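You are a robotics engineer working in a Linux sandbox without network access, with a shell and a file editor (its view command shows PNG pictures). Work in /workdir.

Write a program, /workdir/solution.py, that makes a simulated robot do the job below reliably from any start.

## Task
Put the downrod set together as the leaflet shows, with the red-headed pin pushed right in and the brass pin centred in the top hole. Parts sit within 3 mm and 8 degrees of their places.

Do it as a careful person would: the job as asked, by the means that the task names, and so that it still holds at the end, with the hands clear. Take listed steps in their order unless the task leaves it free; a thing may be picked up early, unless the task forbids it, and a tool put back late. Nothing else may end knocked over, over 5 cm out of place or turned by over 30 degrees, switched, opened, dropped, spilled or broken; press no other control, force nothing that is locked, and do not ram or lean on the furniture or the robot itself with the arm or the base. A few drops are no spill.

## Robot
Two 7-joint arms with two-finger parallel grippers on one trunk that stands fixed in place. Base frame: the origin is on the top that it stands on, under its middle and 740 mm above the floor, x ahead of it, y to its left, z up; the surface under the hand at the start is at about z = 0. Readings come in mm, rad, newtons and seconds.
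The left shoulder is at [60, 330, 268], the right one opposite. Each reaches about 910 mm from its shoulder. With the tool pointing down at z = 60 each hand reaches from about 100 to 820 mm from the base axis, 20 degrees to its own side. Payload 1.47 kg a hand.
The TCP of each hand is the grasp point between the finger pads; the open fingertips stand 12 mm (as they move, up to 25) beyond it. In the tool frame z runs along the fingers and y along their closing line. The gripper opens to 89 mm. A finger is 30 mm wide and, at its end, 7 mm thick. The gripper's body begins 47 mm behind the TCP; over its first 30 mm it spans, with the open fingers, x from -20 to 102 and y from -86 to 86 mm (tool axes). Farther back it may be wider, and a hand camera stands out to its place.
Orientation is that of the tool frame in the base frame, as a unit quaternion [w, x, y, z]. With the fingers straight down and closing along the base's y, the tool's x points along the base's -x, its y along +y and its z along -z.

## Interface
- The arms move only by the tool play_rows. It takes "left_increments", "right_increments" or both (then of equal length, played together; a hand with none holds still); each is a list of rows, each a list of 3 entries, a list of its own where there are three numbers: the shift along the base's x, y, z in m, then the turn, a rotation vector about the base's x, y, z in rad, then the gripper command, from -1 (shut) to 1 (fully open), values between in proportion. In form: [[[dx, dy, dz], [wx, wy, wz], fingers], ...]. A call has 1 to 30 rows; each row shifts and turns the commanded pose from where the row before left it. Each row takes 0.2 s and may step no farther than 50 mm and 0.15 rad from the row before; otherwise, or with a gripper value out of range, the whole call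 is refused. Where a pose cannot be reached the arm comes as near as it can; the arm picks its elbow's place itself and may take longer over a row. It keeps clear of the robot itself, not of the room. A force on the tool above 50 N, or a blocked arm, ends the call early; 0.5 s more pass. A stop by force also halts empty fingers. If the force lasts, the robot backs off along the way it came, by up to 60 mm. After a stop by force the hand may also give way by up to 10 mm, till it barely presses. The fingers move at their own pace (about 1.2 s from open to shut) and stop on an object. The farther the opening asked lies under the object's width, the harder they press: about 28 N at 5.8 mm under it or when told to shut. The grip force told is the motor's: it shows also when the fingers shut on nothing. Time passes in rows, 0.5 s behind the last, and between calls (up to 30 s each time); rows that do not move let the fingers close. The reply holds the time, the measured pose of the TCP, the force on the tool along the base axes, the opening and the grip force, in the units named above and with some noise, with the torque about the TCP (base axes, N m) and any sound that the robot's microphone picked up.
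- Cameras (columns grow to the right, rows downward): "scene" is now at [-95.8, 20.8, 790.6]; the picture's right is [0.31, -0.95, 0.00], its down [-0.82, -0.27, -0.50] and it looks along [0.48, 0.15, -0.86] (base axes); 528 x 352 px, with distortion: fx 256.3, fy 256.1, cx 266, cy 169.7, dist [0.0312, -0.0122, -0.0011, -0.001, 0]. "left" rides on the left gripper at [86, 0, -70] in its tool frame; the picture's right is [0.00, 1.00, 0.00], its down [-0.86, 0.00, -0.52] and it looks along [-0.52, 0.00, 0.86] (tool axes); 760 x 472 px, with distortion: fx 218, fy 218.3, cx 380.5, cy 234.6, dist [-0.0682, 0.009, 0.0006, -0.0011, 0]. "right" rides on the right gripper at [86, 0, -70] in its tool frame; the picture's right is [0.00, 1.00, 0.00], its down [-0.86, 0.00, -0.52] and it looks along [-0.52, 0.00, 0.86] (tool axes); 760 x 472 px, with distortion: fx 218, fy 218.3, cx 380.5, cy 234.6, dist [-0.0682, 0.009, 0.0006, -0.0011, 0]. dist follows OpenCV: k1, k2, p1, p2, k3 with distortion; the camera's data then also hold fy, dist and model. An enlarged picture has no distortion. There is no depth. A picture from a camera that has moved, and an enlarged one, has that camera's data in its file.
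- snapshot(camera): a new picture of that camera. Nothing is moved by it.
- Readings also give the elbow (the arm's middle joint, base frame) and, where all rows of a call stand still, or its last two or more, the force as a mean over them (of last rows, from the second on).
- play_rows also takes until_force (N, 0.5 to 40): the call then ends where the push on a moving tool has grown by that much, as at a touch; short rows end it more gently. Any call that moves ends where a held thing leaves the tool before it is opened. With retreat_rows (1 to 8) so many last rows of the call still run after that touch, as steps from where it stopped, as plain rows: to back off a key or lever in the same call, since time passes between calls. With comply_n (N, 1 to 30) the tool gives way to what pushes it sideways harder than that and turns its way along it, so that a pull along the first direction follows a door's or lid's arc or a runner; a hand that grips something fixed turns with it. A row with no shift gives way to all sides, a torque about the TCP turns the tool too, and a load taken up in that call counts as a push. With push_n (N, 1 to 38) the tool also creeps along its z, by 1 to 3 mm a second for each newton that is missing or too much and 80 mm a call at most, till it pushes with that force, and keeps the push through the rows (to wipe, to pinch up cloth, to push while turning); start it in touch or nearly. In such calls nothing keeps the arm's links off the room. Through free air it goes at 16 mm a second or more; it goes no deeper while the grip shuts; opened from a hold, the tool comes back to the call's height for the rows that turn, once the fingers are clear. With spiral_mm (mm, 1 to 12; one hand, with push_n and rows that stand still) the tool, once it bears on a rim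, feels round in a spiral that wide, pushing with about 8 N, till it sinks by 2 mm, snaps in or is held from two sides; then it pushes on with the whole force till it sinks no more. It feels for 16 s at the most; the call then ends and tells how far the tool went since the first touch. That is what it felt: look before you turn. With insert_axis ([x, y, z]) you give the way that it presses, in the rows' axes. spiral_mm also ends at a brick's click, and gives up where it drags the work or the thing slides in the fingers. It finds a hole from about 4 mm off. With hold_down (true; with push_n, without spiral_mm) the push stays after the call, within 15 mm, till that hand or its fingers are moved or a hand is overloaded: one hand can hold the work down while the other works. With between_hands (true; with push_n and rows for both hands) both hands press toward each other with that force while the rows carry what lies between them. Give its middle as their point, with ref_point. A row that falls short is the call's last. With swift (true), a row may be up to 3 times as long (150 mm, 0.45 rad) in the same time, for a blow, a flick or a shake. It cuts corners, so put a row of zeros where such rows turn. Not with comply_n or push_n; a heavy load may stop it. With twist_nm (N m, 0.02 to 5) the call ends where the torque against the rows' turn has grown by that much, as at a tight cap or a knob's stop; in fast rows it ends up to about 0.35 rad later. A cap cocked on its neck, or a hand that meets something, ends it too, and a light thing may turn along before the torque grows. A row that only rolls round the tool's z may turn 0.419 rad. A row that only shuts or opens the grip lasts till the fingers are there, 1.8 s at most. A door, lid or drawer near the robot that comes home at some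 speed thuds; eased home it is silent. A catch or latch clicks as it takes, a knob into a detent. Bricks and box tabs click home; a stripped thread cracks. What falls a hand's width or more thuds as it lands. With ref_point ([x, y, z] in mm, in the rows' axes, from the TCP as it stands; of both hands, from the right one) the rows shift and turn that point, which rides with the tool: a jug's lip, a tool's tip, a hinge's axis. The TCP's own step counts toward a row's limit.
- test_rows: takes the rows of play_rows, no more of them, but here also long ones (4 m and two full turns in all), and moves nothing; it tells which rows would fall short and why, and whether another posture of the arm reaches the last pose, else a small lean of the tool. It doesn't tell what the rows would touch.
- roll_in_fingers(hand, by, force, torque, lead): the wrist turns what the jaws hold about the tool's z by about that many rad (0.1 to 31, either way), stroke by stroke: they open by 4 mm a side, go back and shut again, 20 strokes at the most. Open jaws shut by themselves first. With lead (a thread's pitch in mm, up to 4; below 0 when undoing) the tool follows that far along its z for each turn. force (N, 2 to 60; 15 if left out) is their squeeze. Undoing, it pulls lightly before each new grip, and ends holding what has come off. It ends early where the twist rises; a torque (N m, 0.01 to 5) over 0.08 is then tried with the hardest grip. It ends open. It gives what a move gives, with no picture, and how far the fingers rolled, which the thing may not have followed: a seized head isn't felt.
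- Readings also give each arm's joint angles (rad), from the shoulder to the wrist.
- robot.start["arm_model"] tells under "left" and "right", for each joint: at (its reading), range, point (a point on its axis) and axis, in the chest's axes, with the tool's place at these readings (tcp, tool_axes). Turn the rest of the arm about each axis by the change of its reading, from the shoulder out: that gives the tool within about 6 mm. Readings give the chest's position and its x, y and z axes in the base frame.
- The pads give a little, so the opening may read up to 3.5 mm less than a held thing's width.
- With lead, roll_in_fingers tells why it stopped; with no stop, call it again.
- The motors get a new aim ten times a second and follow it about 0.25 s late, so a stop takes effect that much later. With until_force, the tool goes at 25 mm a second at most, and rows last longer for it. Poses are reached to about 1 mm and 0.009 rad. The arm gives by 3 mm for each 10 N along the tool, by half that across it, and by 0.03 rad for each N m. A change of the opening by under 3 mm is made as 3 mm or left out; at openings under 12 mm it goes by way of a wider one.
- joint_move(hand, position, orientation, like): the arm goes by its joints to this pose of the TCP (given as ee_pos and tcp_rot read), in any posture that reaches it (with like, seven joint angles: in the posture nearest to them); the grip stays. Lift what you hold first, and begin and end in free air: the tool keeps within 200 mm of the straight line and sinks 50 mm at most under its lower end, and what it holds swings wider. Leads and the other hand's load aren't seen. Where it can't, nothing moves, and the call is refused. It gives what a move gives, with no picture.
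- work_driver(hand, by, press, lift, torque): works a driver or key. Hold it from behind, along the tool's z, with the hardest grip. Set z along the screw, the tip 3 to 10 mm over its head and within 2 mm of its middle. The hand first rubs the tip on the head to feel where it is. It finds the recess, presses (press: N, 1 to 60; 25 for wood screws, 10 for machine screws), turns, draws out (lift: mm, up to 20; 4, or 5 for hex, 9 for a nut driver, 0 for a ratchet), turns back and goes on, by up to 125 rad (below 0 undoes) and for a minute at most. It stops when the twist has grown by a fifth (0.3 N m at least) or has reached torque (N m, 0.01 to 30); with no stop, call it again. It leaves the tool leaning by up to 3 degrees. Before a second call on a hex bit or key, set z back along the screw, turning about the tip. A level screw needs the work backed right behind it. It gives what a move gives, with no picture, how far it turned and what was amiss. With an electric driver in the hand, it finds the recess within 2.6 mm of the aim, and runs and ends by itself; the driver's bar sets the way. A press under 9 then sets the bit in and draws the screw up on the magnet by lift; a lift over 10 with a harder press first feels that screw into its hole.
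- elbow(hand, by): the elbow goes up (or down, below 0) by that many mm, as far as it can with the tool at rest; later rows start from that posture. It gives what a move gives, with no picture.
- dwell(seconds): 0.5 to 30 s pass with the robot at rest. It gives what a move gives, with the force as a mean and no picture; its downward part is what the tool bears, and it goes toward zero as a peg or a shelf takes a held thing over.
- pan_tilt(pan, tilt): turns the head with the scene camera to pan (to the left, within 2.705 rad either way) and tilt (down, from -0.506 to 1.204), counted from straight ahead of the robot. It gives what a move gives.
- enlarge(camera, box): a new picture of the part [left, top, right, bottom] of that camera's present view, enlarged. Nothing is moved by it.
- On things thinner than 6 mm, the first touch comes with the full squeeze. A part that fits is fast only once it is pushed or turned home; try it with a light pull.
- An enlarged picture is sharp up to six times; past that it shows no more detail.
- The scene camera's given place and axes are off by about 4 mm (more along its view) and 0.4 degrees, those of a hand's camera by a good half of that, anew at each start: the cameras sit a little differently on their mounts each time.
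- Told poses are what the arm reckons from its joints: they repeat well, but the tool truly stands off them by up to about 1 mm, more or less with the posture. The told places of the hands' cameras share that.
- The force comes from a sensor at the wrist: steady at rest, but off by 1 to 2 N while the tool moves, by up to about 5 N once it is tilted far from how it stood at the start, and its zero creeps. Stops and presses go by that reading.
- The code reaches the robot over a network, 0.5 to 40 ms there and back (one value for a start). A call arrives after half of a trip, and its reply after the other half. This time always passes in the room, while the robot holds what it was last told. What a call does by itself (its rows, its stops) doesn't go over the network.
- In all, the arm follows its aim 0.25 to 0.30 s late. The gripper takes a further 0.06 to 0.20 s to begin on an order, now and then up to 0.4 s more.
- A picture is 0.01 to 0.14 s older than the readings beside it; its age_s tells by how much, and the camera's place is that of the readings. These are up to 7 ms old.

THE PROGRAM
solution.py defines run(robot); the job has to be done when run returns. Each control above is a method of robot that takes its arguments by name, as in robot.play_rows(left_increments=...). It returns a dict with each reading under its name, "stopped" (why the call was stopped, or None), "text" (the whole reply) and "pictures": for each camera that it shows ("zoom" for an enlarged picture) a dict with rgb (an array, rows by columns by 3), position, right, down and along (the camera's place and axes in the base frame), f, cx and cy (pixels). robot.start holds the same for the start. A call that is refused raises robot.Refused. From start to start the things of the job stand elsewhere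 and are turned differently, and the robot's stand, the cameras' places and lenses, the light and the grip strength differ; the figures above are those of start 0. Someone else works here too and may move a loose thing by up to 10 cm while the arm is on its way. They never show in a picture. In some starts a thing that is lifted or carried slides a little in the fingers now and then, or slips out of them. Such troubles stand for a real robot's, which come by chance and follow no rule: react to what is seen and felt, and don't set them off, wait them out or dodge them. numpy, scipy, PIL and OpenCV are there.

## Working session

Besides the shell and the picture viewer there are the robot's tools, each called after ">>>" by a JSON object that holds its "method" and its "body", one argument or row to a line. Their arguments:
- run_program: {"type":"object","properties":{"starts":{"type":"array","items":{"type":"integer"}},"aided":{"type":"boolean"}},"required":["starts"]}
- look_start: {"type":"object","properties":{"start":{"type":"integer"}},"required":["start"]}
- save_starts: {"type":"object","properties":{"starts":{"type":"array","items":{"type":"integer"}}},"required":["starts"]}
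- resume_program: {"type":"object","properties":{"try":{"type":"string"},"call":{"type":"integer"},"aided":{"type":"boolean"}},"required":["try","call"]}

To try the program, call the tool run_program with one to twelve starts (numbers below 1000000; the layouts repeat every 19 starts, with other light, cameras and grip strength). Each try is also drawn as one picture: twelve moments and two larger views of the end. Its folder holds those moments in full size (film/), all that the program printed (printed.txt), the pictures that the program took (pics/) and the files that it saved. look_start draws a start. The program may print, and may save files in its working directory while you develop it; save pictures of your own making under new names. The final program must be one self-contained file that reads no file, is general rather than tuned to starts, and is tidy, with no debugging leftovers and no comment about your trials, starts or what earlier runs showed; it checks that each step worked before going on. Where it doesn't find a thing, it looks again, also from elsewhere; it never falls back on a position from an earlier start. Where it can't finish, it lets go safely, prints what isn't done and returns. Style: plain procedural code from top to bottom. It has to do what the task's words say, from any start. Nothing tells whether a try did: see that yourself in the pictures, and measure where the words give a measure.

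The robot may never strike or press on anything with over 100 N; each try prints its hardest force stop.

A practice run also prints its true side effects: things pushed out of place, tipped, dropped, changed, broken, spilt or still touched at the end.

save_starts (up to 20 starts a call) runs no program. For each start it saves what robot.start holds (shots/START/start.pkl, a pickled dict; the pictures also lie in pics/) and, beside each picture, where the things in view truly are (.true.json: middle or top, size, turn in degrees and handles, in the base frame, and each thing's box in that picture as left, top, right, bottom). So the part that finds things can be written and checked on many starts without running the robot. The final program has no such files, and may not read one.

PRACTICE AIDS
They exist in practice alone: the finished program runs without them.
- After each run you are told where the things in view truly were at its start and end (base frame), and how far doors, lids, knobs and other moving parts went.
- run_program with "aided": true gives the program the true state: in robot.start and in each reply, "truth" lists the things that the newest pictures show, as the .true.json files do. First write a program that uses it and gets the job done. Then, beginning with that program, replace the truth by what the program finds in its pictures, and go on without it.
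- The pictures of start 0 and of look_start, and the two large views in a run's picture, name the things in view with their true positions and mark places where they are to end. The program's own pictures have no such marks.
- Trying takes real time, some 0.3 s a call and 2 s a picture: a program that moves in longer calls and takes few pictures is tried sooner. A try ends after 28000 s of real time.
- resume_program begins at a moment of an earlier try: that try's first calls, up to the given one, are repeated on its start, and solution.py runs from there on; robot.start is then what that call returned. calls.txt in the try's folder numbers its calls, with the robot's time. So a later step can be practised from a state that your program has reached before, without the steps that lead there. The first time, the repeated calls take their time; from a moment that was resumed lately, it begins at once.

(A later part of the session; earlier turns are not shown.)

```bash
cd /workdir && cat src/e_handling.py
```

```text
def scan(robot, hand):
    """Notes where the loose things in a wide picture are."""
    view = hand_view(hand, robot.enlarge(camera=hand, box=[180, 25, 580, 273])["pictures"]["zoom"])
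    mask = open_table(view)
    tints = colours(view, mask)
    loose = [name for name in TITLES if name not in view["screens"]]
    seen = {}

    def shift(name, pose):
        return apart(middle_of(name, pose), middle_of(name, parts[name]))

    def plausible(name, pose):
        """A part is not where another is, and has only left its place if that can be seen to be empty."""
        for rival, place in seen.items():
            both = SHAPES[rival]["radius"] + SHAPES[name]["radius"]
            if rival not in PINS and apart(middle_of(name, pose), middle_of(rival, place)) < both - 16:
                return False
        return name not in parts or shift(name, pose) < 14 or (
            shift(name, pose) < 130 and in_picture(view, project(view, middle_of(name, parts[name])), 40))

    def accept(candidates):
        for score, name, pose in sorted(candidates, key=lambda found: -found[0] / USUAL_SCORE[found[1]]):
            if score > 0.78 * USUAL_SCORE[name] and name not in seen and plausible(name, pose):
                seen[name] = pose

    candidates = find_standing(view, mask, tints, [name for name in loose if name in SIGNS])
    if "holder" not in world:
        candidates += find_rod(view, tints)
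    mask[cv2.dilate(tints["blue"], np.ones((11, 11), np.uint8)) > 0] = 0
    for name in set(parts) - set(lost):
        blot(mask, view, skin_of(name, parts[name]), 4)
    for name in loose:
        if name in lost and name in SIGNS:
            candidates += find_fallen(view, mask, tints[SIGNS[name]["colour"]], name)
    accept(candidates)
    for name, pose in seen.items():
        blot(tints["red"], view, skin_of(name, pose), 2)
        blot(tints["gold"], view, skin_of(name, pose), 2)
    accept([found for name, tint in zip(PINS, ("red", "gold")) if name in loose
            for found in find_pin(view, tints[tint], name)])
    for name, pose in seen.items():
        if name not in measured or shift(name, pose) > 14:
            parts[name] = pose
            measured.discard(name)
    if "rod" in seen and upright(seen["rod"]) and apart(seen["rod"][0], world.get("holder", seen["rod"][0])) < 25:
        world["holder"] = seen["rod"][0]
    rest = find_rest(view, tints["blue"])
    if rest and (cameras[hand]["known"] or "rest" not in world):
        world["rest"] = rest


def reluctance(hand, hands=SIDE):
    """A cost for changing to a hand, high if it is not among these or if its camera could not be checked."""
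    unchecked = cameras[other(hand)]["known"] and not cameras[hand]["known"]
    return 4 * (hand in parked) + 60 * (unchecked or hand not in hands)


def hands_for(point):
    """The hands that may work at the point, the likelier first; one that holds something has to go on."""
    return list(held) or sorted(SIDE, key=lambda hand: apart(point, SHOULDER[hand]) + 50 * reluctance(hand))


def search(robot, names):
    """Looks over the table from one place after another until the named things are found."""
    names = set(names) - {load for load, _ in held.values()}
    places = [(*lost[name][:2], 260, twist) for name in names if name in lost for twist in (0, 1.5, -1.5)]
    places += [(350, y, 380, 0) for y in (0, 280, -280)]
    places += [(x, y, 260, twist) for twist in (0, 1.5) for x in (250, 430) for y in (-120, 120, -400, 400)]
    for x, y, z, twist in places:
        if all(name in parts or name in world for name in names):
            return
        place = np.array([x, y, z], float)
        for hand, back, more in itertools.product(hands_for(place), (0, 70), (0, 1.0, -1.0)):
            away = unit(flat(place - SHOULDER[hand]))
            push = max(230 - apart(place, SHOULDER[hand]), -back)
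            if go(robot, hand, (place + push * away, tool_axes(twist + more))):
                scan(robot, hand)
                break
    missing = [name for name in TITLES if name in names and name not in parts]
    for name in missing:
        lost.setdefault(name, np.array([350.0, 0.0, 0.0]))
    if missing:
        raise Setback("cannot find the " + ", the ".join(TITLES[name] for name in missing))


def sighting(robot, hand, name, margin):
    pose, shape = parts[name], SHAPES[name]
    if name == "rod" and upright(pose):
        return look(robot, hand, pose[0] + ROD_HOLE * pose[1][:, 2], 22 + margin)
    return look(robot, hand, middle_of(name, pose), max(shape["radius"], shape["height"] / 2) + margin)


def near_rest(point):
    return "rest" in world and apart(point, world["rest"][0]) < 75


def belly(name, pose):
    """The point on the underside of a lying pin where its weight bears."""
    along, radius = PIN_BELLIES[name]
    return pose[0] + along * pose[1][:, 2] - radius * UP


def floor_under(name, pose):
    """The height of what a pin lies on: the table or the plate of the pin rest."""
    point, (_, _, length, width, plate) = belly(name, pose), REST_BLOCKS[0]
    if not near_rest(point):
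        return 0.0
    x, y, _ = np.abs((point - world["rest"][0]) @ world["rest"][1])
    return plate if (x < length and y < width) or point[2] > 0.6 * plate else 0.0


def settled(name, pose):
    """The pose without the small errors that leave a part sunk in, or a pin hovering or slightly aslant."""
    if name not in PINS:
        return shifted(pose, UP * max(-skin_of(name, pose)[:, 2].min(), 0))
    for slope in (0, RED_SLOPE) if name == "red" else (0,):
        direction = unit(unit(flat(pose[1][:, 2])) + slope * UP)
        if direction @ pose[1][:, 2] > np.cos(0.045):
            pose = middle_of(name, pose) - direction * SHAPES[name]["height"] / 2, axes_along(direction)
    hover = belly(name, pose)[2] - floor_under(name, pose)
    return shifted(pose, -hover * UP) if hover < 1.5 else pose


def measure(name, views):
    """Refines a loose part's pose from close views. If it is not there, forgets it and returns False."""
    pose, height = parts[name], SHAPES[name]["height"]
    if name in PINS:
        pose, score = fit(name, views[:1], pose, [6, 6, 0, 0, 0, 0.15], 12, pivot=height / 2)
        if len(views) > 1:
            pose, score = fit(name, views, pose, [4, 4, 4, 0.1, 0.1, 0], 8, frame=pose[1], pivot=height / 2)
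        elif near_rest(middle_of(name, pose)):
            rest, likeness = fit("rest", views, world["rest"], [2, 2, 0, 0, 0, 0.02], 5)
            world["rest"] = rest if likeness > 0.35 else world["rest"]
    elif not upright(pose) or (name in lost and name != "rod"):
        pose, score = any_attitude(name, views, middle_of(name, pose), bearing(pose[1][:, 2]), 12, [pose])
    if name not in PINS and upright(pose):
        rise = 2.0 * (name == "rod")
        standing = pose[0] if rise else flat(pose[0]), turn(UP * bearing(pose[1][:, 0]))
        pose, score = fit(name, views[-1:], standing, [8, 8, rise, 0, 0, 0], 12)
        if SHAPES[name]["holes"]:
            pose, score = fit(name, views[-1:], spun(name, views, pose), [2, 2, rise / 4, 0, 0, 0.05], 1)
    if min(score, match(name, views[-1], pose, 0)["score"]) < 0.5 * USUAL_SCORE[name]:
        forget(name)
        return False
    parts[name] = settled(name, pose)
    measured.add(name)
    return True


# ---------------------------------------------------------------- picking up and putting down

def standing_grasps(name, origin, axes):
    width, tips = GRIPS[name]
    yaws = np.radians(np.arange(0, 360, 15))
    if name == "rod":
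        yaws = bearing(axes[:, 0]) + np.radians([0, 15, -15, 30, -30, 180, 165, 195, 150, 210])
    for yaw, pitch in itertools.product(yaws, (0, 0.2, 0.35, 0.5, -0.3)):
        tool = tool_axes(yaw, pitch)
        edge = 0 if name in ("cup", "rod") else 8 * np.sign(pitch)
        contact = origin + UP * (tips + (16 - abs(edge)) * abs(np.sin(pitch)))
        for side in (CUP_WALL, -CUP_WALL) if name == "cup" else (0,):
            yield dict(pose=(contact - tool @ [edge, side, fingertip(width)], tool), width=width, gap=width + 19,
                       cost=(60 if name in ("cup", "rod") else 25) * abs(pitch), direct=True)


def pin_grasps(name, origin, axes):
    """A direct grasp holds the rear end only, with the rest of the pin standing out under the camera.

    A pinch tells where along the pin the pads press, how far that is from their middle, and the hand's lean."""
    if name == "red":
        leans = [(0, 0), (0, 0.2), (0, -0.2), (0.3, 0), (-0.3, 0), (0.3, 0.15), (0.3, -0.15), (0, 0.45), (0, -0.45)]
        pinches = [(44, edge, *lean) for edge in (10, -10) for lean in leans] + [(44, 0, 0, 0)]
        places = (7, 15, 23, 31, 42)
    else:
        pinches = [(37.5, edge, 0, 0) for edge in (11.5, -11.5, 13, -13)]
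        places = (7, 14, 21)
    pinches += [(along, edge, 0, 0) for along in places for edge in (13, 0, -13)]
    pinches += [(along, 13.5 * np.sign(pitch), pitch, 0) for along in places for pitch in (0.35, 0.7, -0.35, -0.7)]
    head = origin + np.vstack([circle(6.5, z, 8) for z in (36, 43, 50)]) @ axes.T
    for (along, edge, pitch, roll), toward, spare in itertools.product(pinches, (-1, 1), (12, 7)):
        width = 13 if name == "red" and along > RED_SHAFT else 6
        slope = -np.arcsin(toward * axes[2, 2]) + (RED_SLOPE * toward if name == "red" else 0)
        tool = tool_axes(bearing(toward * axes[:, 2]), slope + pitch, roll)
        contact = origin + along * axes[:, 2]
        floor = REST_BLOCKS[0][4] if contact[2] > width / 2 + 1.8 and near_rest(contact) else 0
        outer = (width + spare) / 2 + 7
        corners = block((-15 - edge, 15 - edge), (-outer, outer), (0, 0), gap=99)
        depth = min(5, contact[2] - floor - 0.7 + (corners @ tool[2]).min())
        tips = contact - tool @ [edge, 0, -depth]
        x, _, z = ((head - tips) @ tool).T
        if depth > 1.1 and not (name == "red" and width < 13 and ((np.abs(x) < 16.5) & (z < 1)).any()):
            direct = along > 36 and 0 < edge < 12 and toward < 0 and pitch <= 0
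            yield dict(pose=(tips - fingertip(width) * tool[:, 2], tool), width=width, gap=width + spare, direct=direct,
                       cost=30 * np.hypot(pitch, roll) + 35 * (not direct) + (12 - spare) + 5 * (abs(edge) > 12))


def tipped_cup_grasps(name, origin, axes):
    """A cup that leans on something is still taken by its wall.

    Mouth down it is too wide and too smooth, so the corners of the shut fingers go into its hole to spread there."""
    if axes[2, 2] > 0:
        for grasp in standing_grasps(name, np.zeros(3), LEVEL):
            yield dict(grasp, pose=compose((origin, align(UP, axes[:, 2])), grasp["pose"]))
        return
    for yaw, side in itertools.product(np.radians(np.arange(0, 360, 15)), (1, -1)):
        tool = align(-UP, axes[:, 2]) @ tool_axes(yaw, side * np.pi / 4)
        yield dict(pose=(origin + 7.5 * axes[:, 2] - tool @ [15 * side, 0, fingertip(0)], tool), width=25, gap=0.0,
                   direct=False, cost=40 * (1 + tool[2, 2]))


def fallen_grasps(name, origin, axes):
    """Grasps across the widest section, leaning so that the hand can then turn the part towards upright."""
    width, along = WAISTS[name]
    axis, contact = axes[:, 2], origin + along * axes[:, 2]
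    yaws = np.arange(12) * np.pi / 6 if axis[2] < -0.98 else bearing(axis) + np.array([0, np.pi])
    sideways = [(0, 22), (0, 11)] + ([] if axis[2] < -0.98 else [(0.35, 11), (-0.35, 11)])
    for yaw, pitch, (roll, spare) in itertools.product(yaws, (0.75, 0.6, 0.45, 0.3, 0, -0.3, -0.6, -0.9), sideways):
        tool, gap = turn(roll * axis) @ tool_axes(yaw, pitch), min(width + spare, 88.5)
        slant = np.arctan2(axis @ tool[:, 0], -axis @ tool[:, 2])
        depth = min(9, (contact[2] - 1 - np.abs(tool[2, :2]) @ [16, gap / 2 + 7]) / -tool[2, 2])
        cost = 40 * max(slant - 1, -slant - 0.6, 0) + 15 * abs(pitch) + 25 * abs(roll) + 22 - spare
        yield dict(pose=(contact - tool[:, 2] * (fingertip(width) - depth), tool), width=width, gap=gap,
                   direct=False, cost=np.inf if depth < 2 else cost)


def grasps(name):
    """The ways to take hold of a part, each with its pose, the pose above it, its room and its cost."""
    fallen = tipped_cup_grasps if name == "cup" else fallen_grasps
    kind = pin_grasps if name in PINS else standing_grasps if upright(parts[name]) else fallen
    either_way = name in ("rod", "ring", "brass") and not upright(parts[name])
    poses = [parts[name], reversed_pose(name, parts[name])] if either_way else [parts[name]]
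    options, obstacles = [dict(grasp, part=pose) for pose in poses for grasp in kind(name, *pose)], obstacles_but(name)
    top = skin_of(name, parts[name])[:, 2].max()
    for grasp in options:
        pose = grasp["pose"]
        grasp["above"] = shifted(pose, UP * max(top + 55 - pose[0][2], 45))
        grasp["room"] = -np.inf
        if grasp["cost"] < np.inf and min(strain(hand, pose) for hand in SIDE) < np.inf:
            shut = hand_points(grasp["width"])
            points = np.vstack([hand_points(grasp["gap"]), shut[shut[:, 2] > 0]])
            floor = min(pose[0][2] + (points @ pose[1][2]).min() + 0.5, 4)
            grasp["room"] = clearance([shifted(pose, UP * z) for z in (0, 12, 30, 60)], points,
                                      obstacles[obstacles[:, 6] > floor])
        grasp["cost"] += 0.8 * max(16 - grasp["room"], 0) + 8 * max(3 - grasp["room"], 0) + 60 * (grasp["room"] < 1)
        grasp["cost"] += 25 * sum(unlike(pose, tried) < 8 for tried in botched)
    return options


def first_reached(robot, options):
    """Goes to the goal of the cheapest option that can be reached, and returns that option or None.

    An option is a dict with a cost, the hand, its goal and the poses that are to follow (then)."""
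    failed = []
    for option in sorted(options, key=lambda option: option["cost"]):
        hand, goal = option["hand"], option["goal"]
        if option["cost"] == np.inf or len(failed) > 90:
            break
        if any(hand == tried and np.linalg.norm(goal[0] - pose[0]) < 30
               and np.linalg.norm(turn_between(pose[1], goal[1]) * [3, 3, 1]) < 0.4 for tried, pose in failed):
            continue
        jaws[hand] = option.get("gap", jaws[hand])
        if go(robot, hand, goal, option["then"]):
            return option
        failed.append((hand, goal))
    return None


def approach(robot, name, hands, aside):
    """Takes a hand over the best grasp that it can reach, or high up to one side of it; returns that option."""
    options = []
    for grasp, hand, side in itertools.product(grasps(name), SIDE, (60, -60) if aside else (0,)):
        goal = shifted(grasp["above"], 100 * aside * UP + side * flat(grasp["pose"][1][:, 1]))
        cost = grasp["cost"] + strain(hand, grasp["pose"]) + reluctance(hand, hands)
        cost += 0.1 * strain(hand, goal) if aside else 0.02 * min(unlike(goal, aim[hand]), 300)
        options.append(dict(grasp, cost=cost, hand=hand, goal=goal, then=[grasp["above"], grasp["pose"]], grasp=grasp))
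    return first_reached(robot, options)


def close_in(robot, name, hands):
    """Looks at a part from aside and from over its best grasp, until that grasp stays the best.

    Returns the hand and the grasp, which has no room if no hand can get over the part.
    Returns None if the part is not where it was thought to be."""
    expected, option = middle_of(name, parts[name]), approach(robot, name, hands, aside=True)
    if option is None:
        forget(name)
        raise Setback(f"no hand can reach the {TITLES[name]}")
    hand = option["hand"]
    scan(robot, hand)
    views = [sighting(robot, hand, name, 18)]
    if apart(middle_of(name, parts[name]), expected) > 25 or not measure(name, views):
        return None
    for patience in (10, 20, 40, np.inf):
        over = approach(robot, name, hands, aside=False)
        if over is None:
            return hand, dict(option["grasp"], room=0.0)
        hand, planned = over["hand"], over["grasp"]
        views.append(sighting(robot, hand, name, 15))
        if not measure(name, views):
            return None
        grasp = min(grasps(name), key=lambda grasp: unlike(grasp["pose"], planned["pose"]))
        if unlike(grasp["pose"], planned["pose"]) < 20 and grasp["cost"] < planned["cost"] + patience:
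            return hand, grasp
    return None


def pick(robot, name, hands=SIDE):
    """Takes hold of a loose part, if possible with one of these hands, and lifts it; returns the hand."""
    for hand in SIDE:
        unwind(robot, hand)
    for _ in range(7):
        search(robot, [name])
        hand, grasp = close_in(robot, name, hands) or (None, None)
        if hand and grasp["room"] > 1:
            take(robot, hand, name, grasp)
            return hand
        if hand and not make_room(robot, name, [grasp["pose"]], hand_points(grasp["gap"])):
            rake(robot, name)
    raise Setback(f"could not get to the {TITLES[name]}")


def take(robot, hand, name, grasp):
    inside = grasp["gap"] < grasp["width"]
    move(robot, hand, grasp["above"])
    unladen = steady_force(robot, hand, aim[hand])[2] if inside else None
    way_out[hand] = grasp["above"]
    measured.discard(name)
    botched.append(grasp["pose"])
    if not feel(robot, hand, grasp["pose"], force=6) and aim[hand][0][2] > grasp["pose"][0][2] + 1.5:
        raise Setback(f"the fingers touched something above the {TITLES[name]}")
    if inside:
        feel(robot, hand, shifted(grasp["pose"], 10 * grasp["part"][1][:, 2]), force=2, step=1.5)
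        move(robot, hand, shifted(aim[hand], -2.5 * grasp["part"][1][:, 2]))
    elif name in PINS and grasp["width"] < 10:
        feel(robot, hand, shifted(grasp["pose"], -2.5 * UP), force=2.5, step=0.5)
    width = grip(robot, hand, grasp["width"] if inside else 0.0)
    if not -3.5 < width - grasp["width"] < 3 or width < 1.5:
        jaws[hand] = grasp["gap"]
        raise Setback(f"the fingers closed to {width:.0f} mm, not on the {TITLES[name]}")
    origin, axes = relative(pose_of(hand), grasp["part"])
    if name != "cup":
        origin, axes = origin * [1, 0, 1], align(axes[:, 2], unit(axes[:, 2] * [1, 0, 1])) @ axes
    held[hand] = name, (origin, axes)
    holds[hand] = dict(width=width, direct=grasp["direct"], inside=inside)
    del parts[name]
    lost.pop(name, None)
    way_out[hand] = shifted(aim[hand], 45 * UP)
    back_off(robot, hand)
    if inside and unladen - steady_force(robot, hand, aim[hand])[2] < CUP_WEIGHT / 2 and not fit_load(robot, hand):
        way_out[hand] = aim[hand]
        feel(robot, hand, grasp["pose"], force=3)
        let_go(robot, hand)
        raise Setback(f"the {TITLES[name]} did not come up with the fingers")
    botched.clear()


def fit_load(robot, hand, view=None):
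    """Measures how the held part sits in the fingers now. False if it does not look as it should."""
    name, seat = held[hand]
    shape = SHAPES[name]
    if not cameras[hand]["known"]:
        return True
    if view is None:
        middle = middle_of(name, compose(pose_of(hand), seat))
        view = look(robot, hand, middle, max(shape["radius"], shape["height"] / 2) + 14)
    spread = dict(red=[1.5, 0.3, 1, 0, 0.04, 0.01], brass=[1.5, 0.3, 1, 0, 0.04, 0.01], cup=[3, 3, 3, 0.05, 0.06, 0],
                  rod=[2, 0.5, 3, 0.005, 0.04, 0.04]).get(name, [3, 0.7, 3, 0.01, 0.06, 0])
    pivot = (np.array([0, 0, 20]) - seat[0]) @ seat[1][:, 2]
    origin, axes = compose(view["tool"], seat)
    frame, sight, best = view["tool"][1], unit(middle_of(name, (origin, axes)) - view["eye"]), 0.0
    slides = (0,) if name in PINS else (0, 5, -5, 10, -10, 15)
    for swivel, slide in itertools.product((0, 0.12, -0.12, 0.3, -0.3), slides):
        turned = turn(swivel * frame[:, 1]) @ axes
        guess = origin + (axes - turned)[:, 2] * pivot + slide * sight, turned
        reach = np.array([4 if name == "cup" else 1.5, 13 if slide else 8])
        pose, score = fit(name, [view], guess, spread, reach, frame, pivot)
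        if score > max(best, 0.6 * USUAL_SCORE[name]):
            held[hand], best = (name, relative(view["tool"], pose)), score
        if best > 0.82 * USUAL_SCORE[name]:
            break
    return best > 0


def measure_load(robot, hand, view=None):
    if not fit_load(robot, hand, view):
        raise Setback(f"the {TITLES[held[hand][0]]} does not sit in the fingers as it should")


def tool_for(seat, axes, origin, direction):
    """The tool's pose, turned as little as may be from axes, that puts its load's origin and z there."""
    axes = align(axes @ seat[1][:, 2], direction) @ axes
    return origin - axes @ seat[0], axes


def let_go(robot, hand, by=12.0):
    name, seat = held.pop(hand)
    parts[name] = compose(pose_of(hand), seat)
    grip(robot, hand, 2.0 if holds[hand]["inside"] else now[hand + "_grip_width"] + by)


def free_spots(name, near):
    """Spots on the table, with their costs, where a part has room around it and both hands can work at it."""
    spots, obstacles = block((140, 470), (-300, 300), (0, 0), gap=10), obstacles_but(name)
    if "coupling" in measured and "red" not in fitted:
        origin, axes = parts["coupling"]
        obstacles = np.vstack([obstacles, (*origin[:2], bearing(axes[:, 0]), 100, 30, 0, SOCKET_TOP)])
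    if name == "coupling" and "brass" in parts:
        obstacles = np.vstack([obstacles, (*middle_of("brass", parts["brass"])[:2], 0, 0, 0, 30, SOCKET_TOP)])
    free = np.minimum((box_gaps(spots, obstacles) + np.where(obstacles[:, 6] < 30, 25, 0)).min(1),
                      leaflet_gap(spots) - 15)
    origin, axes = world["leaflet"]
    on_table = [pose[0] for pose in parts.values()] + list(SHOULDER.values())
    on_table += [origin + side * axes[:, 1] * LEAFLET_WIDTH / 2 for side in (1, -1)]
    hull = cv2.convexHull(np.array(on_table)[:, :2].astype(np.float32))
    outside = np.array([-cv2.pointPolygonTest(hull, (float(x), float(y)), True) for x, y, _ in spots])
    reach = np.array([np.linalg.norm(spots - shoulder, axis=1) for shoulder in SHOULDER.values()])
    cost = (-np.minimum(free, 135) + 2 * np.maximum(outside + 10, 0) + np.maximum(240 - reach.min(0), 0)
            + 0.6 * np.maximum(reach.max(0) - 560, 0) + 0.5 * np.maximum(220 - np.linalg.norm(spots, axis=1), 0)
            + 0.04 * np.linalg.norm(spots - flat(near), axis=1))
    chosen = []
    while len(chosen) < 10:
        chosen.append((spots[cost.argmin()], cost.min()))
        cost[np.linalg.norm(spots - chosen[-1][0], axis=1) < 40] = np.inf
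    return chosen


def righting(hand):
    """The pitch of the hand at which its load is as it would rest on the table."""
    name, seat = held[hand]
    slant = np.arctan2(seat[1][0, 2], -seat[1][2, 2])
    return np.sign(slant) * dict(red=np.pi / 2 - RED_SLOPE, brass=np.pi / 2).get(name, 0.0) - slant


def resting(hand, spot, yaw, limit):
    """The tool's pose that sets its load down at the spot, righted as far as a pitch within the limit does that.

    Also tells how far the load has yet to sink from there, where the hand would meet the table first."""
    name, seat = held[hand]
    axes, points = tool_axes(yaw, np.clip(righting(hand), -limit, limit)), hand_points(gap_of(hand) + 10)
    load = -(skin_of(name, seat) @ axes[2]).min()
    height = max(load + 0.3, (np.where(points[:, 2] > -40, 0.6, 6) - points @ axes[2]).max())
    return (flat(spot - axes @ middle_of(name, seat)) + height * UP, axes), height - load


def drawn_back(pose):
    return shifted(pose, -80 * pose[1][:, 2])


def put_down(robot, hand, rating=None):
    """Sets the held part on a free spot; one that had fallen over as near to upright as the table allows.

    A cup held in its hole is laid on its side, and rolls upright as the fingers are drawn back.
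    A part that has swung round in the fingers is let go where it first touches.
    rating tells a further cost for a spot and a bearing of the part's x; pins are laid along the base's x."""
    fit_load(robot, hand)
    (name, seat), inside = held[hand], holds[hand]["inside"]
    along, needed = bearing((tool_axes(0) @ seat[1])[:, 2 if name in PINS else 0]), abs(righting(hand))
    limits = [0.9, 0.7] if inside else [np.pi] + [limit for limit in (1.42, 1.3, 1.1, 0.9, 0.7, 0.5) if limit < needed]
    options, points, obstacles = [], hand_points(gap_of(hand) + 10), obstacles_but()
    for (spot, cramped), angle in itertools.product(free_spots(name, aim[hand][0]), np.arange(12) * np.pi / 12):
        rated = 0.6 * cramped + (rating(spot, angle) if rating else 0)
        for way, limit in itertools.product((angle, angle + np.pi), limits):
            goal, sink = resting(hand, spot, way - along, limit)
            poses = [goal, drawn_back(goal)] if inside else [goal]
            askew, tilt = dict(brass=abs(np.sin(way)), red=abs(way - np.pi)).get(name, 0), max(needed - limit, 0)
            falls_back = tilt > 2.1
            cost = (rated + max(strain(hand, pose) for pose in poses) + 25 * askew + sink
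                    + dict(rod=300, ball=25).get(name, 70) * tilt + 150 * falls_back)
            if cost < np.inf and sink < 14 and clearance(poses, points, obstacles) > 6:
                options.append(dict(cost=cost, hand=hand, goal=shifted(goal, 55 * UP), then=poses,
                                    plan=(spot, way - along, limit), tilt=tilt))
    option = first_reached(robot, options)
    if option is None:
        raise Setback(f"there is no place to put the {TITLES[name]}")
    seat_known = fit_load(robot, hand)
    goal, sink = resting(hand, *option["plan"])
    way_out[hand] = shifted(goal, 60 * UP)
    move(robot, hand, shifted(goal, 50 * UP))
    early = not feel(robot, hand, goal, force=4) and aim[hand][0][2] > goal[0][2] + 5
    if early and seat_known:
        barred.append((hand, goal))
        raise Setback(f"the {TITLES[name]} met something above the table")
    let_go(robot, hand, 10)
    if early or option["tilt"] > 0 or sink > 3.5:
        forget(name)
    if inside:
        way_out[hand] = drawn_back(aim[hand])
    back_off(robot, hand)


def make_room(robot, name, poses, points):
    """Moves the loose part that is most in the way of a hand in these poses; False if there is none."""
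    loose = [rival for rival in parts if rival not in fitted + [name]]
    placed = np.vstack([origin + points @ axes.T for origin, axes in poses])
    rooms = [box_gaps(placed, np.array(boxes_of(rival, parts[rival]))).min() for rival in loose]
    if min(rooms, default=30) > 10 or world.get("clearing"):
        return False
    world["clearing"] = True
    try:
        put_down(robot, pick(robot, loose[np.argmin(rooms)]))
    finally:
        world["clearing"] = False
    return True


def rakes(name):
    """The ways to push a low part 40 mm along the table with the tips of the shut fingers."""
    skin, middle, points = skin_of(name, parts[name]), middle_of(name, parts[name]), hand_points(0)
    if skin[:, 2].min() > 18 or skin[:, 2].max() > 100:
        return
    floor, obstacles = floor_under(name, parts[name]) if name in PINS else 0.0, obstacles_but(name)
    obstacles = obstacles[obstacles[:, 6] > floor]
    leans = [(0, 0), (0.4, 0), (0.75, 0), (-0.4, 0), (-0.7, 0), (0, 0.4), (0, -0.4), (0, 0.7), (0, -0.7)]
    faces = [(0, 0), (np.pi, 0), *itertools.product((np.pi / 2, -np.pi / 2), (0, 11, -11))]
    for angle in bearing(parts[name][1][:, 2]) + np.arange(12) * np.pi / 6:
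        way = heading(angle)
        gaps = [box_gaps(skin + way * far, obstacles).min() for far in (0, 10, 20, 30, 40)]
        if min(gaps) < min(gaps[0], 2) - 1:
            continue
        for (yaw, aside), lean in itertools.product(faces, leans):
            axes = tool_axes(angle + yaw, *lean)
            hand = points @ axes.T
            hand -= hand[hand[:, 2] < hand[:, 2].min() + 1].mean(0)
            rear = ((skin - middle) @ way).min() - (hand[hand[:, 2] < np.ptp(skin[:, 2]) + 2] @ way).max() - 3
            tips = flat(middle) + rear * way + aside * np.cross(UP, way) + (floor + 1.2) * UP
            start = tips + hand[0] - axes @ points[0], axes
            poses = [shifted(start, by) for by in (-70 * axes[:, 2], -30 * axes[:, 2], 0, 20 * way, 43 * way)]
            room = clearance(poses, points, obstacles[obstacles[:, 6] > floor + 1])
            if room > 2:
                yield dict(goal=poses[0], then=poses[2:], gap=0.0,
                           cost=10 * np.hypot(*lean) + 0.5 * abs(aside) - 2 * min(room, 10) - (gaps[-1] - gaps[0]))


def rake(robot, name):
    """Pushes a part that the fingers cannot get round out into the open."""
    option = first_reached(robot, [dict(way, hand=hand, cost=way["cost"] + strain(hand, way["goal"]) + reluctance(hand))
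                                   for way in rakes(name) for hand in SIDE])
    forget(name)
    if option is None:
        raise Setback(f"there is no room to take the {TITLES[name]}")
    hand, (start, _, end) = option["hand"], option["then"]
    way_out[hand] = aim[hand]
    if feel(robot, hand, start, force=4) or aim[hand][0][2] < start[0][2] + 1.5:
        feel(robot, hand, shifted(aim[hand], end[0] - start[0]), force=6, step=3)
        way_out[hand] = shifted(aim[hand], option["goal"][0] - start[0] - 0.1 * (end[0] - start[0]))
    back_off(robot, hand)


def fetch(robot, name, hands=SIDE):
    """Gets the part into one of these hands, held so that it can be fitted; returns that hand."""
    for _ in range(7):
        for hand in list(held):
            if held[hand][0] == name and holds[hand]["direct"] and reluctance(hand, hands) < 60:
                return hand
            put_down(robot, hand)
        pick(robot, name, hands)
    raise Setback(f"could not get the right hold of the {TITLES[name]}")
```

```bash
cd /workdir && cat src/d_robot.py
```

```text
# ---------------------------------------------------------------- the robot and what it knows

SIDE = dict(left=1, right=-1)
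SHOULDER = dict(left=np.array([60.0, 330.0, 0.0]), right=np.array([60.0, -330.0, 0.0]))
CAMERA_AT = np.array([85.7, 0.0, -70.4])
CAMERA_AXES = turn([0, -0.5434, 0]) @ turn(UP * np.pi / 2)
WRIST = 247.0     # how far the wrist is behind the TCP
STEP = 30.0       # how far a hand travels in one row

now = {}          # the newest readings
aim = {}          # hand -> the pose it was last told
jaws = {}         # hand -> the opening it was last told
cameras = {}      # hand -> its camera's lens and the corrections to its place
held = {}         # hand -> (name, pose in the tool frame) of what it holds
holds = {}        # hand -> the width of its grip, whether its load can be fitted directly, whether it holds inside
way_out = {}      # hand -> the pose to back off to when its work at close quarters is over
parked = set()    # the hands that are out of the way
baulked = set()   # the hands that could not bring the pin now at hand to its hole
botched = []      # the grasps that have failed since the last one that held
barred = []       # (hand, pose) for each pose that an arm has failed to get to
parts = {}        # name -> pose of each part that has been found and is not held
measured = set()  # the parts whose pose comes from a close look
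lost = {}         # name -> where a part was last, which may now lie any way round
fitted = []       # the parts that are in their place
world = {}        # where the leaflet, the rod's holder and the pin rest are


def fingertip(gap):
    """How far the fingertips stand beyond the TCP at this opening."""
    return np.interp(gap, [20, 45, 67, 89], [25.3, 23.3, 19.3, 12.0])


def tool_axes(yaw, pitch=0.0, roll=0.0):
    """Fingers down, the camera on the side given by yaw; pitch lowers the camera's side."""
    return turn(UP * yaw) @ turn([0, pitch, 0]) @ turn([roll, 0, 0]) @ np.diag([1.0, -1.0, -1.0])


def yaw_of(axes):
    return bearing(np.cross(UP, axes[:, 1]) + axes[:, 0])


def pose_of(hand):
    w, x, y, z = now[hand + "_tcp_rot"]
    return np.array(now[hand + "_ee_pos"], float), Rotation.from_quat([x, y, z, w]).as_matrix()


def gap_of(hand):
    """The opening that the fingers have or are on their way to."""
    return holds[hand]["width"] if hand in held else jaws[hand]


def other(hand):
    return "left" if hand == "right" else "right"


def forget(name):
    """Notes that a part is not where it was thought to be."""
    lost[name] = middle_of(name, parts.pop(name))
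    measured.discard(name)
    if name in fitted:
        fitted.remove(name)


# ---------------------------------------------------------------- keeping clear

def crust(*spans, gap):
    """Points on the faces of a box."""
    points = block(*spans, gap=gap)
    return points[((points == points.min(0)) | (points == points.max(0))).any(1)]


@functools.cache
def hand_points(gap):
    """Points on the hand, its camera and its wrist, in the tool frame."""
    tip, half = fingertip(gap), gap / 2
    finger = np.vstack([crust((-15, 15), (half, half + 7), (tip - 11, tip), gap=5),
                        crust((-15, 15), (half, half + 13), (tip - 30, tip - 11), gap=9),
                        crust((-15, 15), (half, half + 24), (tip - 50, tip - 30), gap=12),
                        crust((-15, 15), (half, 52 + 0.38 * gap), (-90, tip - 52), gap=14)])
    points = [finger, finger * [1, -1, 1],
              crust((-24, 24), (-54, 54), (-80, -47), gap=12), crust((-33, 33), (-54, 54), (-150, -95), gap=16),
              crust((-58, -30), (-17, 17), (-118, -80), gap=14), crust((72, 110), (-22, 22), (-97, -65), gap=12),
              crust((37, 80), (-18, 18), (-122, -92), gap=15)]
    return np.vstack(points + [circle(50, z, 12) for z in (-160, -200, -240, -280)])


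def laden_points(hand):
    """Points on the hand as it is now and on its load."""
    return np.vstack([hand_points(gap_of(hand))] + ([skin_of(*held[hand])] if hand in held else []))


def obstacles_but(*without):
    """What stands on the table, as upright rounded boxes: x, y, yaw, half length and width, rounding, top."""
    rows = [(0, 0, 0, 0, 0, 42, 800)]
    for x, y, _ in SHOULDER.values():
        rows += [(x, y, 0, 0, 0, 66, 16), (x, y, 0, 0, 0, 52, 330)]
    for name, pose in parts.items():
        if name not in without:
            rows += boxes_of(name, pose)
    if "holder" in world:
        rows += [(*world["holder"][:2], 0, 0, 0, 20, 30), (*world["holder"][:2], 0, 0, 0, 42, 5)]
    if "rest" in world:
        origin, axes = world["rest"]
        rows += [(*(origin + axes @ [x, y, 0])[:2], bearing(axes[:, 0]), length, width, 0, top)
                 for x, y, length, width, top in REST_BLOCKS]
    return np.array(rows, float)


def boxes_of(name, pose):
    axis = pose[1][:, 2]
    if abs(axis[2]) < 0.98:
        frame = turn(UP * bearing(axis))
        points = skin_of(name, pose) @ frame
        low, high = points.min(0), points.max(0)
        return [(*(frame @ (low + high) / 2)[:2], bearing(axis), *(high - low)[:2] / 2, 0, high[2])]
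    radius, z = SHAPES[name]["profile"].T
    middle, z = middle_of(name, pose), pose[0][2] + axis[2] * z
    shoulder = z[radius > 0.8 * radius.max()].max()
    neck = radius[z >= min(shoulder + 1, z.max())].max()
    return [(*middle[:2], 0, 0, 0, radius.max(), shoulder), (*middle[:2], 0, 0, 0, neck, z.max())]


def box_gaps(points, obstacles):
    x, y, yaw, length, width, rounding, top = obstacles.T
    dx, dy = points[:, :1] - x, points[:, 1:2] - y
    u = np.abs(dx * np.cos(yaw) + dy * np.sin(yaw)) - length
    v = np.abs(dy * np.cos(yaw) - dx * np.sin(yaw)) - width
    out = np.hypot(np.maximum(u, 0), np.maximum(v, 0)) + np.minimum(np.maximum(u, v), 0) - rounding
    over = points[:, 2:] - top
    return np.hypot(np.maximum(out, 0), np.maximum(over, 0)) + np.minimum(np.maximum(out, over), 0)


def wall_gap(points):
    """How far the points are from the wall that stands close behind the leaflet."""
    return LEAFLET_DEPTH - (points - world["leaflet"][0]) @ world["leaflet"][1][:, 0]


def leaflet_gap(points):
    """How far the points are from the leaflet and from the wall, less a margin for each."""
    deep, along, high = ((points - world["leaflet"][0]) @ world["leaflet"][1]).T
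    board = np.maximum.reduce([high * np.cos(LEAFLET_SLOPE) - deep * np.sin(LEAFLET_SLOPE), -deep,
                               np.abs(along) - LEAFLET_WIDTH / 2, high - LEAFLET_FACE * np.sin(LEAFLET_SLOPE)])
    return np.minimum(board - 12, wall_gap(points) - 48)


def clearance(poses, points, obstacles):
    """The least room, up to 30 mm, that these points of the tool frame have in any of the poses."""
    least = 30.0
    for origin, axes in poses:
        placed = origin + points @ axes.T
        low, high = placed.min(0), placed.max(0)
        aside = np.maximum(low[:2] - obstacles[:, :2], obstacles[:, :2] - high[:2]).max(1)
        near = obstacles[(aside < obstacles[:, 3:6].sum(1) + 30) & (obstacles[:, 6] > low[2] - 30)]
        least = min(least, leaflet_gap(placed).min(), box_gaps(placed, near).min(initial=30),
                    low[2] if low[2] < -0.5 else 30)
    return least


def room_for(hand, poses, *without):
    """The clearance of the hand as it is now, with its load, from all but the named parts."""
    return clearance(poses, laden_points(hand), obstacles_but(*without))


def twist_of(hand, pose):
    """How far the camera's side is turned from the side that faces away from the shoulder."""
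    return wrap(yaw_of(pose[1]) - bearing(pose[0] - SHOULDER[hand]))


def outward(hand, pose):
    """How much the fingers point away from the hand's shoulder, from -1 to 1."""
    return pose[1][:, 2] @ unit(flat(pose[0] - SHOULDER[hand]))


def wrist_room(hand, poses):
    """The least room of the forearm's end, which stands out beside the tool's axis.

    It comes low where the tool leans, and may swing right under the axis if the fingers point outward."""
    ends = []
    for origin, axes in [pose for pose in poses if pose[1][2, 2] > -0.96]:
        along = axes[:, 2]
        side = flat(-along if outward(hand, (origin, axes)) > 0.2 else SHOULDER[hand] - origin + WRIST * along)
        ends.append(origin - WRIST * along + align(-UP, along) @ unit(side) * 76)
    if not ends:
        return np.inf
    ends = np.array(ends)
    return min(ends[:, 2].min(), leaflet_gap(ends).min(), box_gaps(ends, obstacles_but()).min()) - 55


def elbow_room(hand, wrist, lean, twist):
    """The elbow's room from the wall. It may swing out sideways the more, the more the tool leans and twists."""
    swivel = min(0.4 + lean + 0.8 * max(twist - 1.6, 0), np.pi / 2)
    out = 275 * np.sin(swivel) * heading(bearing(wrist - SHOULDER[hand]) + np.pi / 2)
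    return wall_gap((wrist + SHOULDER[hand]) / 2 + np.array([out, -out])).min() - 75


def roomy(hand, pose):
    """A place near the pose's where the hand, raised high, is well in reach and clear of the robot itself."""
    place, rival = flat(pose[0]), SHOULDER[other(hand)]
    limits = [(SHOULDER[hand], 210, 600), (np.zeros(3), 200, np.inf), (rival, 240, np.inf),
              (rival - 105 * flat(pose[1][:, 0]), 175, np.inf)]
    for centre, least, most in limits * 4:
        distance = max(apart(place, centre), 1.0)
        if not least <= distance <= most:
            place = centre + (place - centre) * min(max(distance, least), most) / distance
    return place


def strain(hand, pose):
    """A cost for how awkward a pose is for the arm; infinite where it is hopeless."""
    wrist = pose[0] - WRIST * pose[1][:, 2]
    stretch = apart(wrist, SHOULDER[hand])
    twist = abs(twist_of(hand, pose))
    lean = np.arccos(np.clip(-pose[1][2, 2], -1, 1))
    if (twist > 2.6 or not 140 < stretch < 725 or apart(wrist, SHOULDER[other(hand)]) < 145
            or outward(hand, pose) > 0.65 or wrist_room(hand, [pose]) < 10
            or elbow_room(hand, wrist, lean, twist) < 10):
        return np.inf
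    return (np.interp(stretch, [140, 170, 240, 450, 725], [90, 14, 0, 0, 8]) + 0.8 * twist + 8 * max(twist - 2, 0)
            + 0.2 * apart(roomy(hand, pose), pose[0]) + 10 * max(outward(hand, pose), 0)
            + 100 * sum(arm == hand and unlike(pose, place) < 70 for arm, place in barred))


# ---------------------------------------------------------------- moving

def straight(start, goal, step=STEP):
    spin = turn_between(start[1], goal[1])
    count = int(np.ceil(max(np.linalg.norm(goal[0] - start[0]) / step, np.linalg.norm(spin) / 0.13, 1e-3)))
    return [(start[0] + s * (goal[0] - start[0]), turn(s * spin) @ start[1]) for s in np.arange(1, count + 1) / count]


def swing(hand, start, goal):
    """A path round the shoulder that never turns the camera towards it, where the wrist's range ends."""
    ends, leans = [], []
    for origin, axes in (start, goal):
        azimuth = bearing(origin - SHOULDER[hand])
        ends.append([apart(origin, SHOULDER[hand]), azimuth, origin[2], azimuth + wrap(yaw_of(axes) - azimuth)])
        leans.append(turn(-UP * yaw_of(axes)) @ axes)
    change, spin = np.subtract(ends[1], ends[0]), turn_between(*leans)
    length = np.linalg.norm(change[:3] * [1, max(ends[0][0], ends[1][0]), 1])
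    count = int(np.ceil(max(length / STEP, np.hypot(change[3], np.linalg.norm(spin)) / 0.13, 1e-3)))
    path = []
    for s in np.arange(1, count + 1) / count:
        radius, azimuth, z, yaw = ends[0] + s * change
        path.append((SHOULDER[hand] + radius * heading(azimuth) + z * UP, turn(UP * yaw) @ turn(s * spin) @ leans[0]))
    return path


def ascent(hand, end, height, shares):
    """A path from an end of a route up to the height. Between these shares of its rise it draws to a roomy place."""
    origin, axes = end
    top = max(height, origin[2])
    first, second = np.interp(shares, [0, 1], [np.clip(90, origin[2], top), top])
    place, path = roomy(hand, end), [end]
    for corner in (flat(origin) + first * UP, place + second * UP, place + top * UP):
        if np.linalg.norm(corner - path[-1][0]) > 0.01:
            path += straight(path[-1], (corner, axes))
    return path


def routes(hand, goal):
    """Clear ways to the goal: straight if it is near, then the lowest of each kind that goes up, across and down."""
    start = aim[hand]
    points, obstacles = laden_points(hand), obstacles_but()
    at_ends = min(18, clearance([start, goal], points, obstacles) - 0.5)
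    if np.linalg.norm(goal[0] - start[0]) < 120 and np.linalg.norm(turn_between(start[1], goal[1])) < 0.3:
        if clearance(straight(start, goal, 10), points, obstacles) >= max(at_ends, 1):
            yield straight(start, goal)
    lowest = 62 - min((points @ axes[2]).min() for axes in (start[1], goal[1]))
    heights = np.arange(max(lowest, min(start[0][2], goal[0][2])), 420, 25)
    margins = (28, 14, at_ends) if hand in held else (14, at_ends)
    cramped = any(apart(roomy(hand, end), end[0]) > 1 for end in (start, goal))
    for shares in ((0, 1), (0, 0.2), (1, 1)) if cramped else ((1, 1),):
        for across, height in itertools.product(margins, heights):
            up, down = [ascent(hand, end, height, shares) for end in (start, goal)]
            over = swing(hand, up[-1], down[-1])
            between = [((a[0] + b[0]) / 2, a[1]) for a, b in zip(over, over[1:])]
            if (clearance(up + down, points, obstacles) >= min(at_ends, max(at_ends - 4, 1))
                    and clearance(over + between, points, obstacles) >= across
                    and wrist_room(hand, up + over + down) >= min(20, wrist_room(hand, [start, goal]) - 3)):
                yield up[1:] + over + down[-2::-1]
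                break


def rows_for(hand, path):
    command = float(np.clip(jaws[hand] / 44.5 - 1, -1, 1))
    return [[((b[0] - a[0]) / 1000).tolist(), turn_between(a[1], b[1]).tolist(), command]
            for a, b in zip([aim[hand]] + path, path)]


def reachable(robot, hand, path):
    picked = [path[k] for k in np.unique(np.linspace(len(path) - 1, 0, min(len(path), 30)).round().astype(int))]
    try:
        reply = robot.test_rows(**{hand + "_increments": rows_for(hand, picked)})
    except robot.Refused:
        return False
    return not reply.get(hand + " hand would fall short")


def play(robot, hand, path, **options):
    """Follows the path and comes to rest. False if a touch that was asked for ended it."""
    parked.discard(hand)
    path = path + path[-1:] * 2
    rows = rows_for(hand, path)
    for first in range(0, len(rows), 30):
        now.update(robot.play_rows(**{hand + "_increments": rows[first:first + 30]}, **options))
        stop = now["stopped"] or ""
        origin, axes = aim[hand] = pose_of(hand)
        if hand in held and ("left the tool" in stop or now[hand + "_grip_width"] < gap_of(hand) - 3):
            jaws[hand] = gap_of(hand) + 12
            name, seat = held.pop(hand)
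            lost[name] = middle_of(name, compose(aim[hand], seat))
            raise Setback(f"the {TITLES[name]} slipped out of the fingers")
        if "as was asked" in stop:
            return False
        due, slack = path[:first + 30][-1], 1 if first + 30 >= len(rows) else 4
        off, askew = origin - due[0], turn_between(due[1], axes)
        if stop or np.linalg.norm(off) > 4 * slack or np.linalg.norm(askew) > 0.04 * slack:
            barred.append((hand, path[-1]))
            if np.linalg.norm(now[hand + "_force"]) > 8:
                way_out.setdefault(hand, shifted(aim[hand], 20 * UP))
            raise Setback(stop or f"the {hand} arm fell short of its pose")
    aim[hand] = due[0] + 0.3 * off, turn(0.3 * askew) @ due[1]
    return True


def move(robot, hand, goal, step=STEP):
    play(robot, hand, straight(aim[hand], goal, step))


def feel(robot, hand, goal, force=5.0, step=5.0):
    """Moves gently to the goal. False if something was touched on the way."""
    return play(robot, hand, straight(aim[hand], goal, step), until_force=force)


def steady_force(robot, hand, goal):
    """Makes a short move and returns the force at rest after it."""
    play(robot, hand, straight(aim[hand], goal) + [goal] * 2)
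    return np.array(now[hand + "_mean force"], float)


def grip(robot, hand, gap):
    jaws[hand] = gap
    play(robot, hand, [aim[hand]] * 2)
    return now[hand + "_grip_width"]


def back_off(robot, hand):
    move(robot, hand, way_out.pop(hand), step=15)


def travel(robot, hand, goal, then=()):
    """Travels to the goal if a way is clear and the poses after it can be reached as well.

    On a long way the elbow drifts down, so it is raised again."""
    for path in routes(hand, goal):
        if reachable(robot, hand, path + list(then)):
            play(robot, hand, path)
            if abs(np.sin(now[hand + "_joint angles"][2])) > 0.35:
                now.update(robot.elbow(hand=hand, by=300))
            return True
    return False


def go(robot, hand, goal, then=()):
    """Travels to a place of work, once the other hand is out of the way."""
    if strain(hand, goal) == np.inf or room_for(hand, [goal]) < 2:
        return False
    park(robot, other(hand))
    return travel(robot, hand, goal, then)


def unwind(robot, hand):
    """Brings an empty arm whose shoulder or wrist has turned over back to its plain posture."""
    q = now[hand + "_joint angles"]
    if min(np.cos(q[2]), np.cos(q[4])) > 0 or hand in held:
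        return
    twist = float(np.clip(twist_of(hand, aim[hand]), -2, 2))
    for inward, radius in ((0.85, 440), (0.85, 360), (0.3, 360), (-0.4, 360)):
        azimuth = -SIDE[hand] * inward
        goal = SHOULDER[hand] + radius * heading(azimuth) + 380 * UP, tool_axes(azimuth + twist)
        if wall_gap(goal[0]) > 250 and room_for(hand, [goal]) >= 30 and travel(robot, hand, goal):
            q = now[hand + "_joint angles"]
            like = [inward, float(q[1] * np.cos(q[2])), 0.0, q[3], 0.0, abs(q[5]), SIDE[hand] * twist]
            now.update(robot.joint_move(hand=hand, position=now[hand + "_ee_pos"], orientation=now[hand + "_tcp_rot"],
                                        like=like))
            aim[hand] = pose_of(hand)
            return


def park(robot, hand):
    """Takes the hand as far to its own side as the wall allows, or at least high up."""
    if hand in parked:
        return
    if hand not in held:
        jaws[hand] = 20.0
    unwind(robot, hand)
    goals = []
    for azimuth, radius in ((35, 380), (55, 300), (35, 280), (15, 250), (0, 220), (-15, 215), (-30, 215), (-45, 215)):
        azimuth = SIDE[hand] * np.radians(azimuth)
        goals.append((SHOULDER[hand] + radius * heading(azimuth) + 340 * UP, tool_axes(azimuth + SIDE[hand] * 2.0)))
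    for goal in goals + [(roomy(hand, aim[hand]) + 340 * UP, aim[hand][1])]:
        if room_for(hand, [goal]) > 5 and travel(robot, hand, goal):
            break
    parked.add(hand)


# ---------------------------------------------------------------- looking

def plain_view(picture):
    axes = np.column_stack([picture[key] for key in ("right", "down", "along")])
    return dict(rgb=picture["rgb"], f=picture["f"], cx=picture["cx"], cy=picture["cy"],
                dist=picture.get("dist", (0, 0)), eye=np.array(picture["position"], float),
                axes=Rotation.from_matrix(axes).as_matrix())


def mounted(view, mount):
    """The view with its camera placed on the tool by the mount's corrections."""
    view["eye"], view["axes"] = compose(view["tool"], (CAMERA_AT + mount[:3], turn(mount[3:]) @ CAMERA_AXES))
    return view


def hand_view(hand, picture):
    view, camera = plain_view(picture), cameras[hand]
    axes = turn(camera["tilt"]) @ view["axes"] @ CAMERA_AXES.T
    view.update(tool=(view["eye"] + camera["shift"] - axes @ CAMERA_AT, axes), gap=now[hand + "_grip_width"],
                screens={name: parts[name] for name in fitted})
    if hand in held:
        view["screens"][held[hand][0]] = compose(view["tool"], held[hand][1])
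    return mounted(view, camera["mount"])


def zoom(robot, hand, point, radius):
    """An enlarged picture of what lies within radius of the point."""
    lens = mounted(dict(cameras[hand]["lens"], tool=pose_of(hand)), cameras[hand]["mount"])
    size = np.array(lens["rgb"].shape[1::-1], float)
    middle = project(lens, point)
    extent = np.abs(project(lens, point + circle(radius, 0, 8) @ lens["axes"].T) - middle).max(0)
    half = size * np.clip((extent / size).max(), 1 / 12, 0.499)
    middle = np.clip(middle, half, size - half)
    return robot.enlarge(camera=hand, box=[*(middle - half).tolist(), *(middle + half).tolist()])["pictures"]["zoom"]


def look(robot, hand, point, radius):
    return hand_view(hand, zoom(robot, hand, point, radius))


def calibrate(robot, hand):
    """Finds how the hand's camera sits on the tool, from views of the coupling on all sides that it can reach."""
    spot, camera = parts["coupling"][0], cameras[hand]
    pictures, tools = [], []
    for side, height in ((1, 260), (1, 80), (0, 150), (-1, 80), (-1, 260)):
        options = [(flat(spot) + UP * (height + more), tool_axes(bearing(spot - SHOULDER[hand]) + side * twist))
                   for twist in (1.5, 1.1, 0.7) for more in (0, 40, 90)]
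        if any(go(robot, hand, pose) for pose in options[:9 if side else 3]):
            pictures.append(zoom(robot, hand, spot + 18 * UP, 52))
            tools.append(pose_of(hand))
    if len(pictures) < 4:
        return False
    camera["tilt"] += np.mean([turn_between(hand_view(hand, p)["tool"][1], t[1]) for p, t in zip(pictures, tools)], 0)
    camera["shift"] += np.mean([t[0] - hand_view(hand, p)["tool"][0] for p, t in zip(pictures, tools)], 0)
    views = [hand_view(hand, picture) for picture in pictures]
    spread = np.array([3, 3, 3, 0.008, 0.008, 0.008, 8, 8, 0.5, 0.1])
    start = np.array([0, 0, 0, 0, 0, 0, spot[0], spot[1], 0, bearing(parts["coupling"][1][:, 0])])
    x = np.concatenate([camera["mount"], start[6:]])

    def coupling(x):
        return x[6:9], turn(UP * x[9])

    def errors(x):
        return np.hstack([0.2 * misfit(pairs, mounted(view, x[:6]), coupling(x)) for pairs, view in zip(found, views)]
                         + [(x - start) / spread])

    for reach in (14, 4, 1, 0):
        found = [match("coupling", mounted(view, x[:6]), coupling(x), reach) for view in views]
        x = least_squares(errors, x, loss="soft_l1", x_scale=spread, max_nfev=20).x
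    scores = [match("coupling", mounted(view, x[:6]), coupling(x), 0)["score"] for view in views]
    if min(scores) < 0.3:
        forget("coupling")
        raise Setback("the coupling was not where it was expected")
    camera.update(mount=x[:6], known=True)
    parts["coupling"] = quartered(views, coupling(x))
    return True
```

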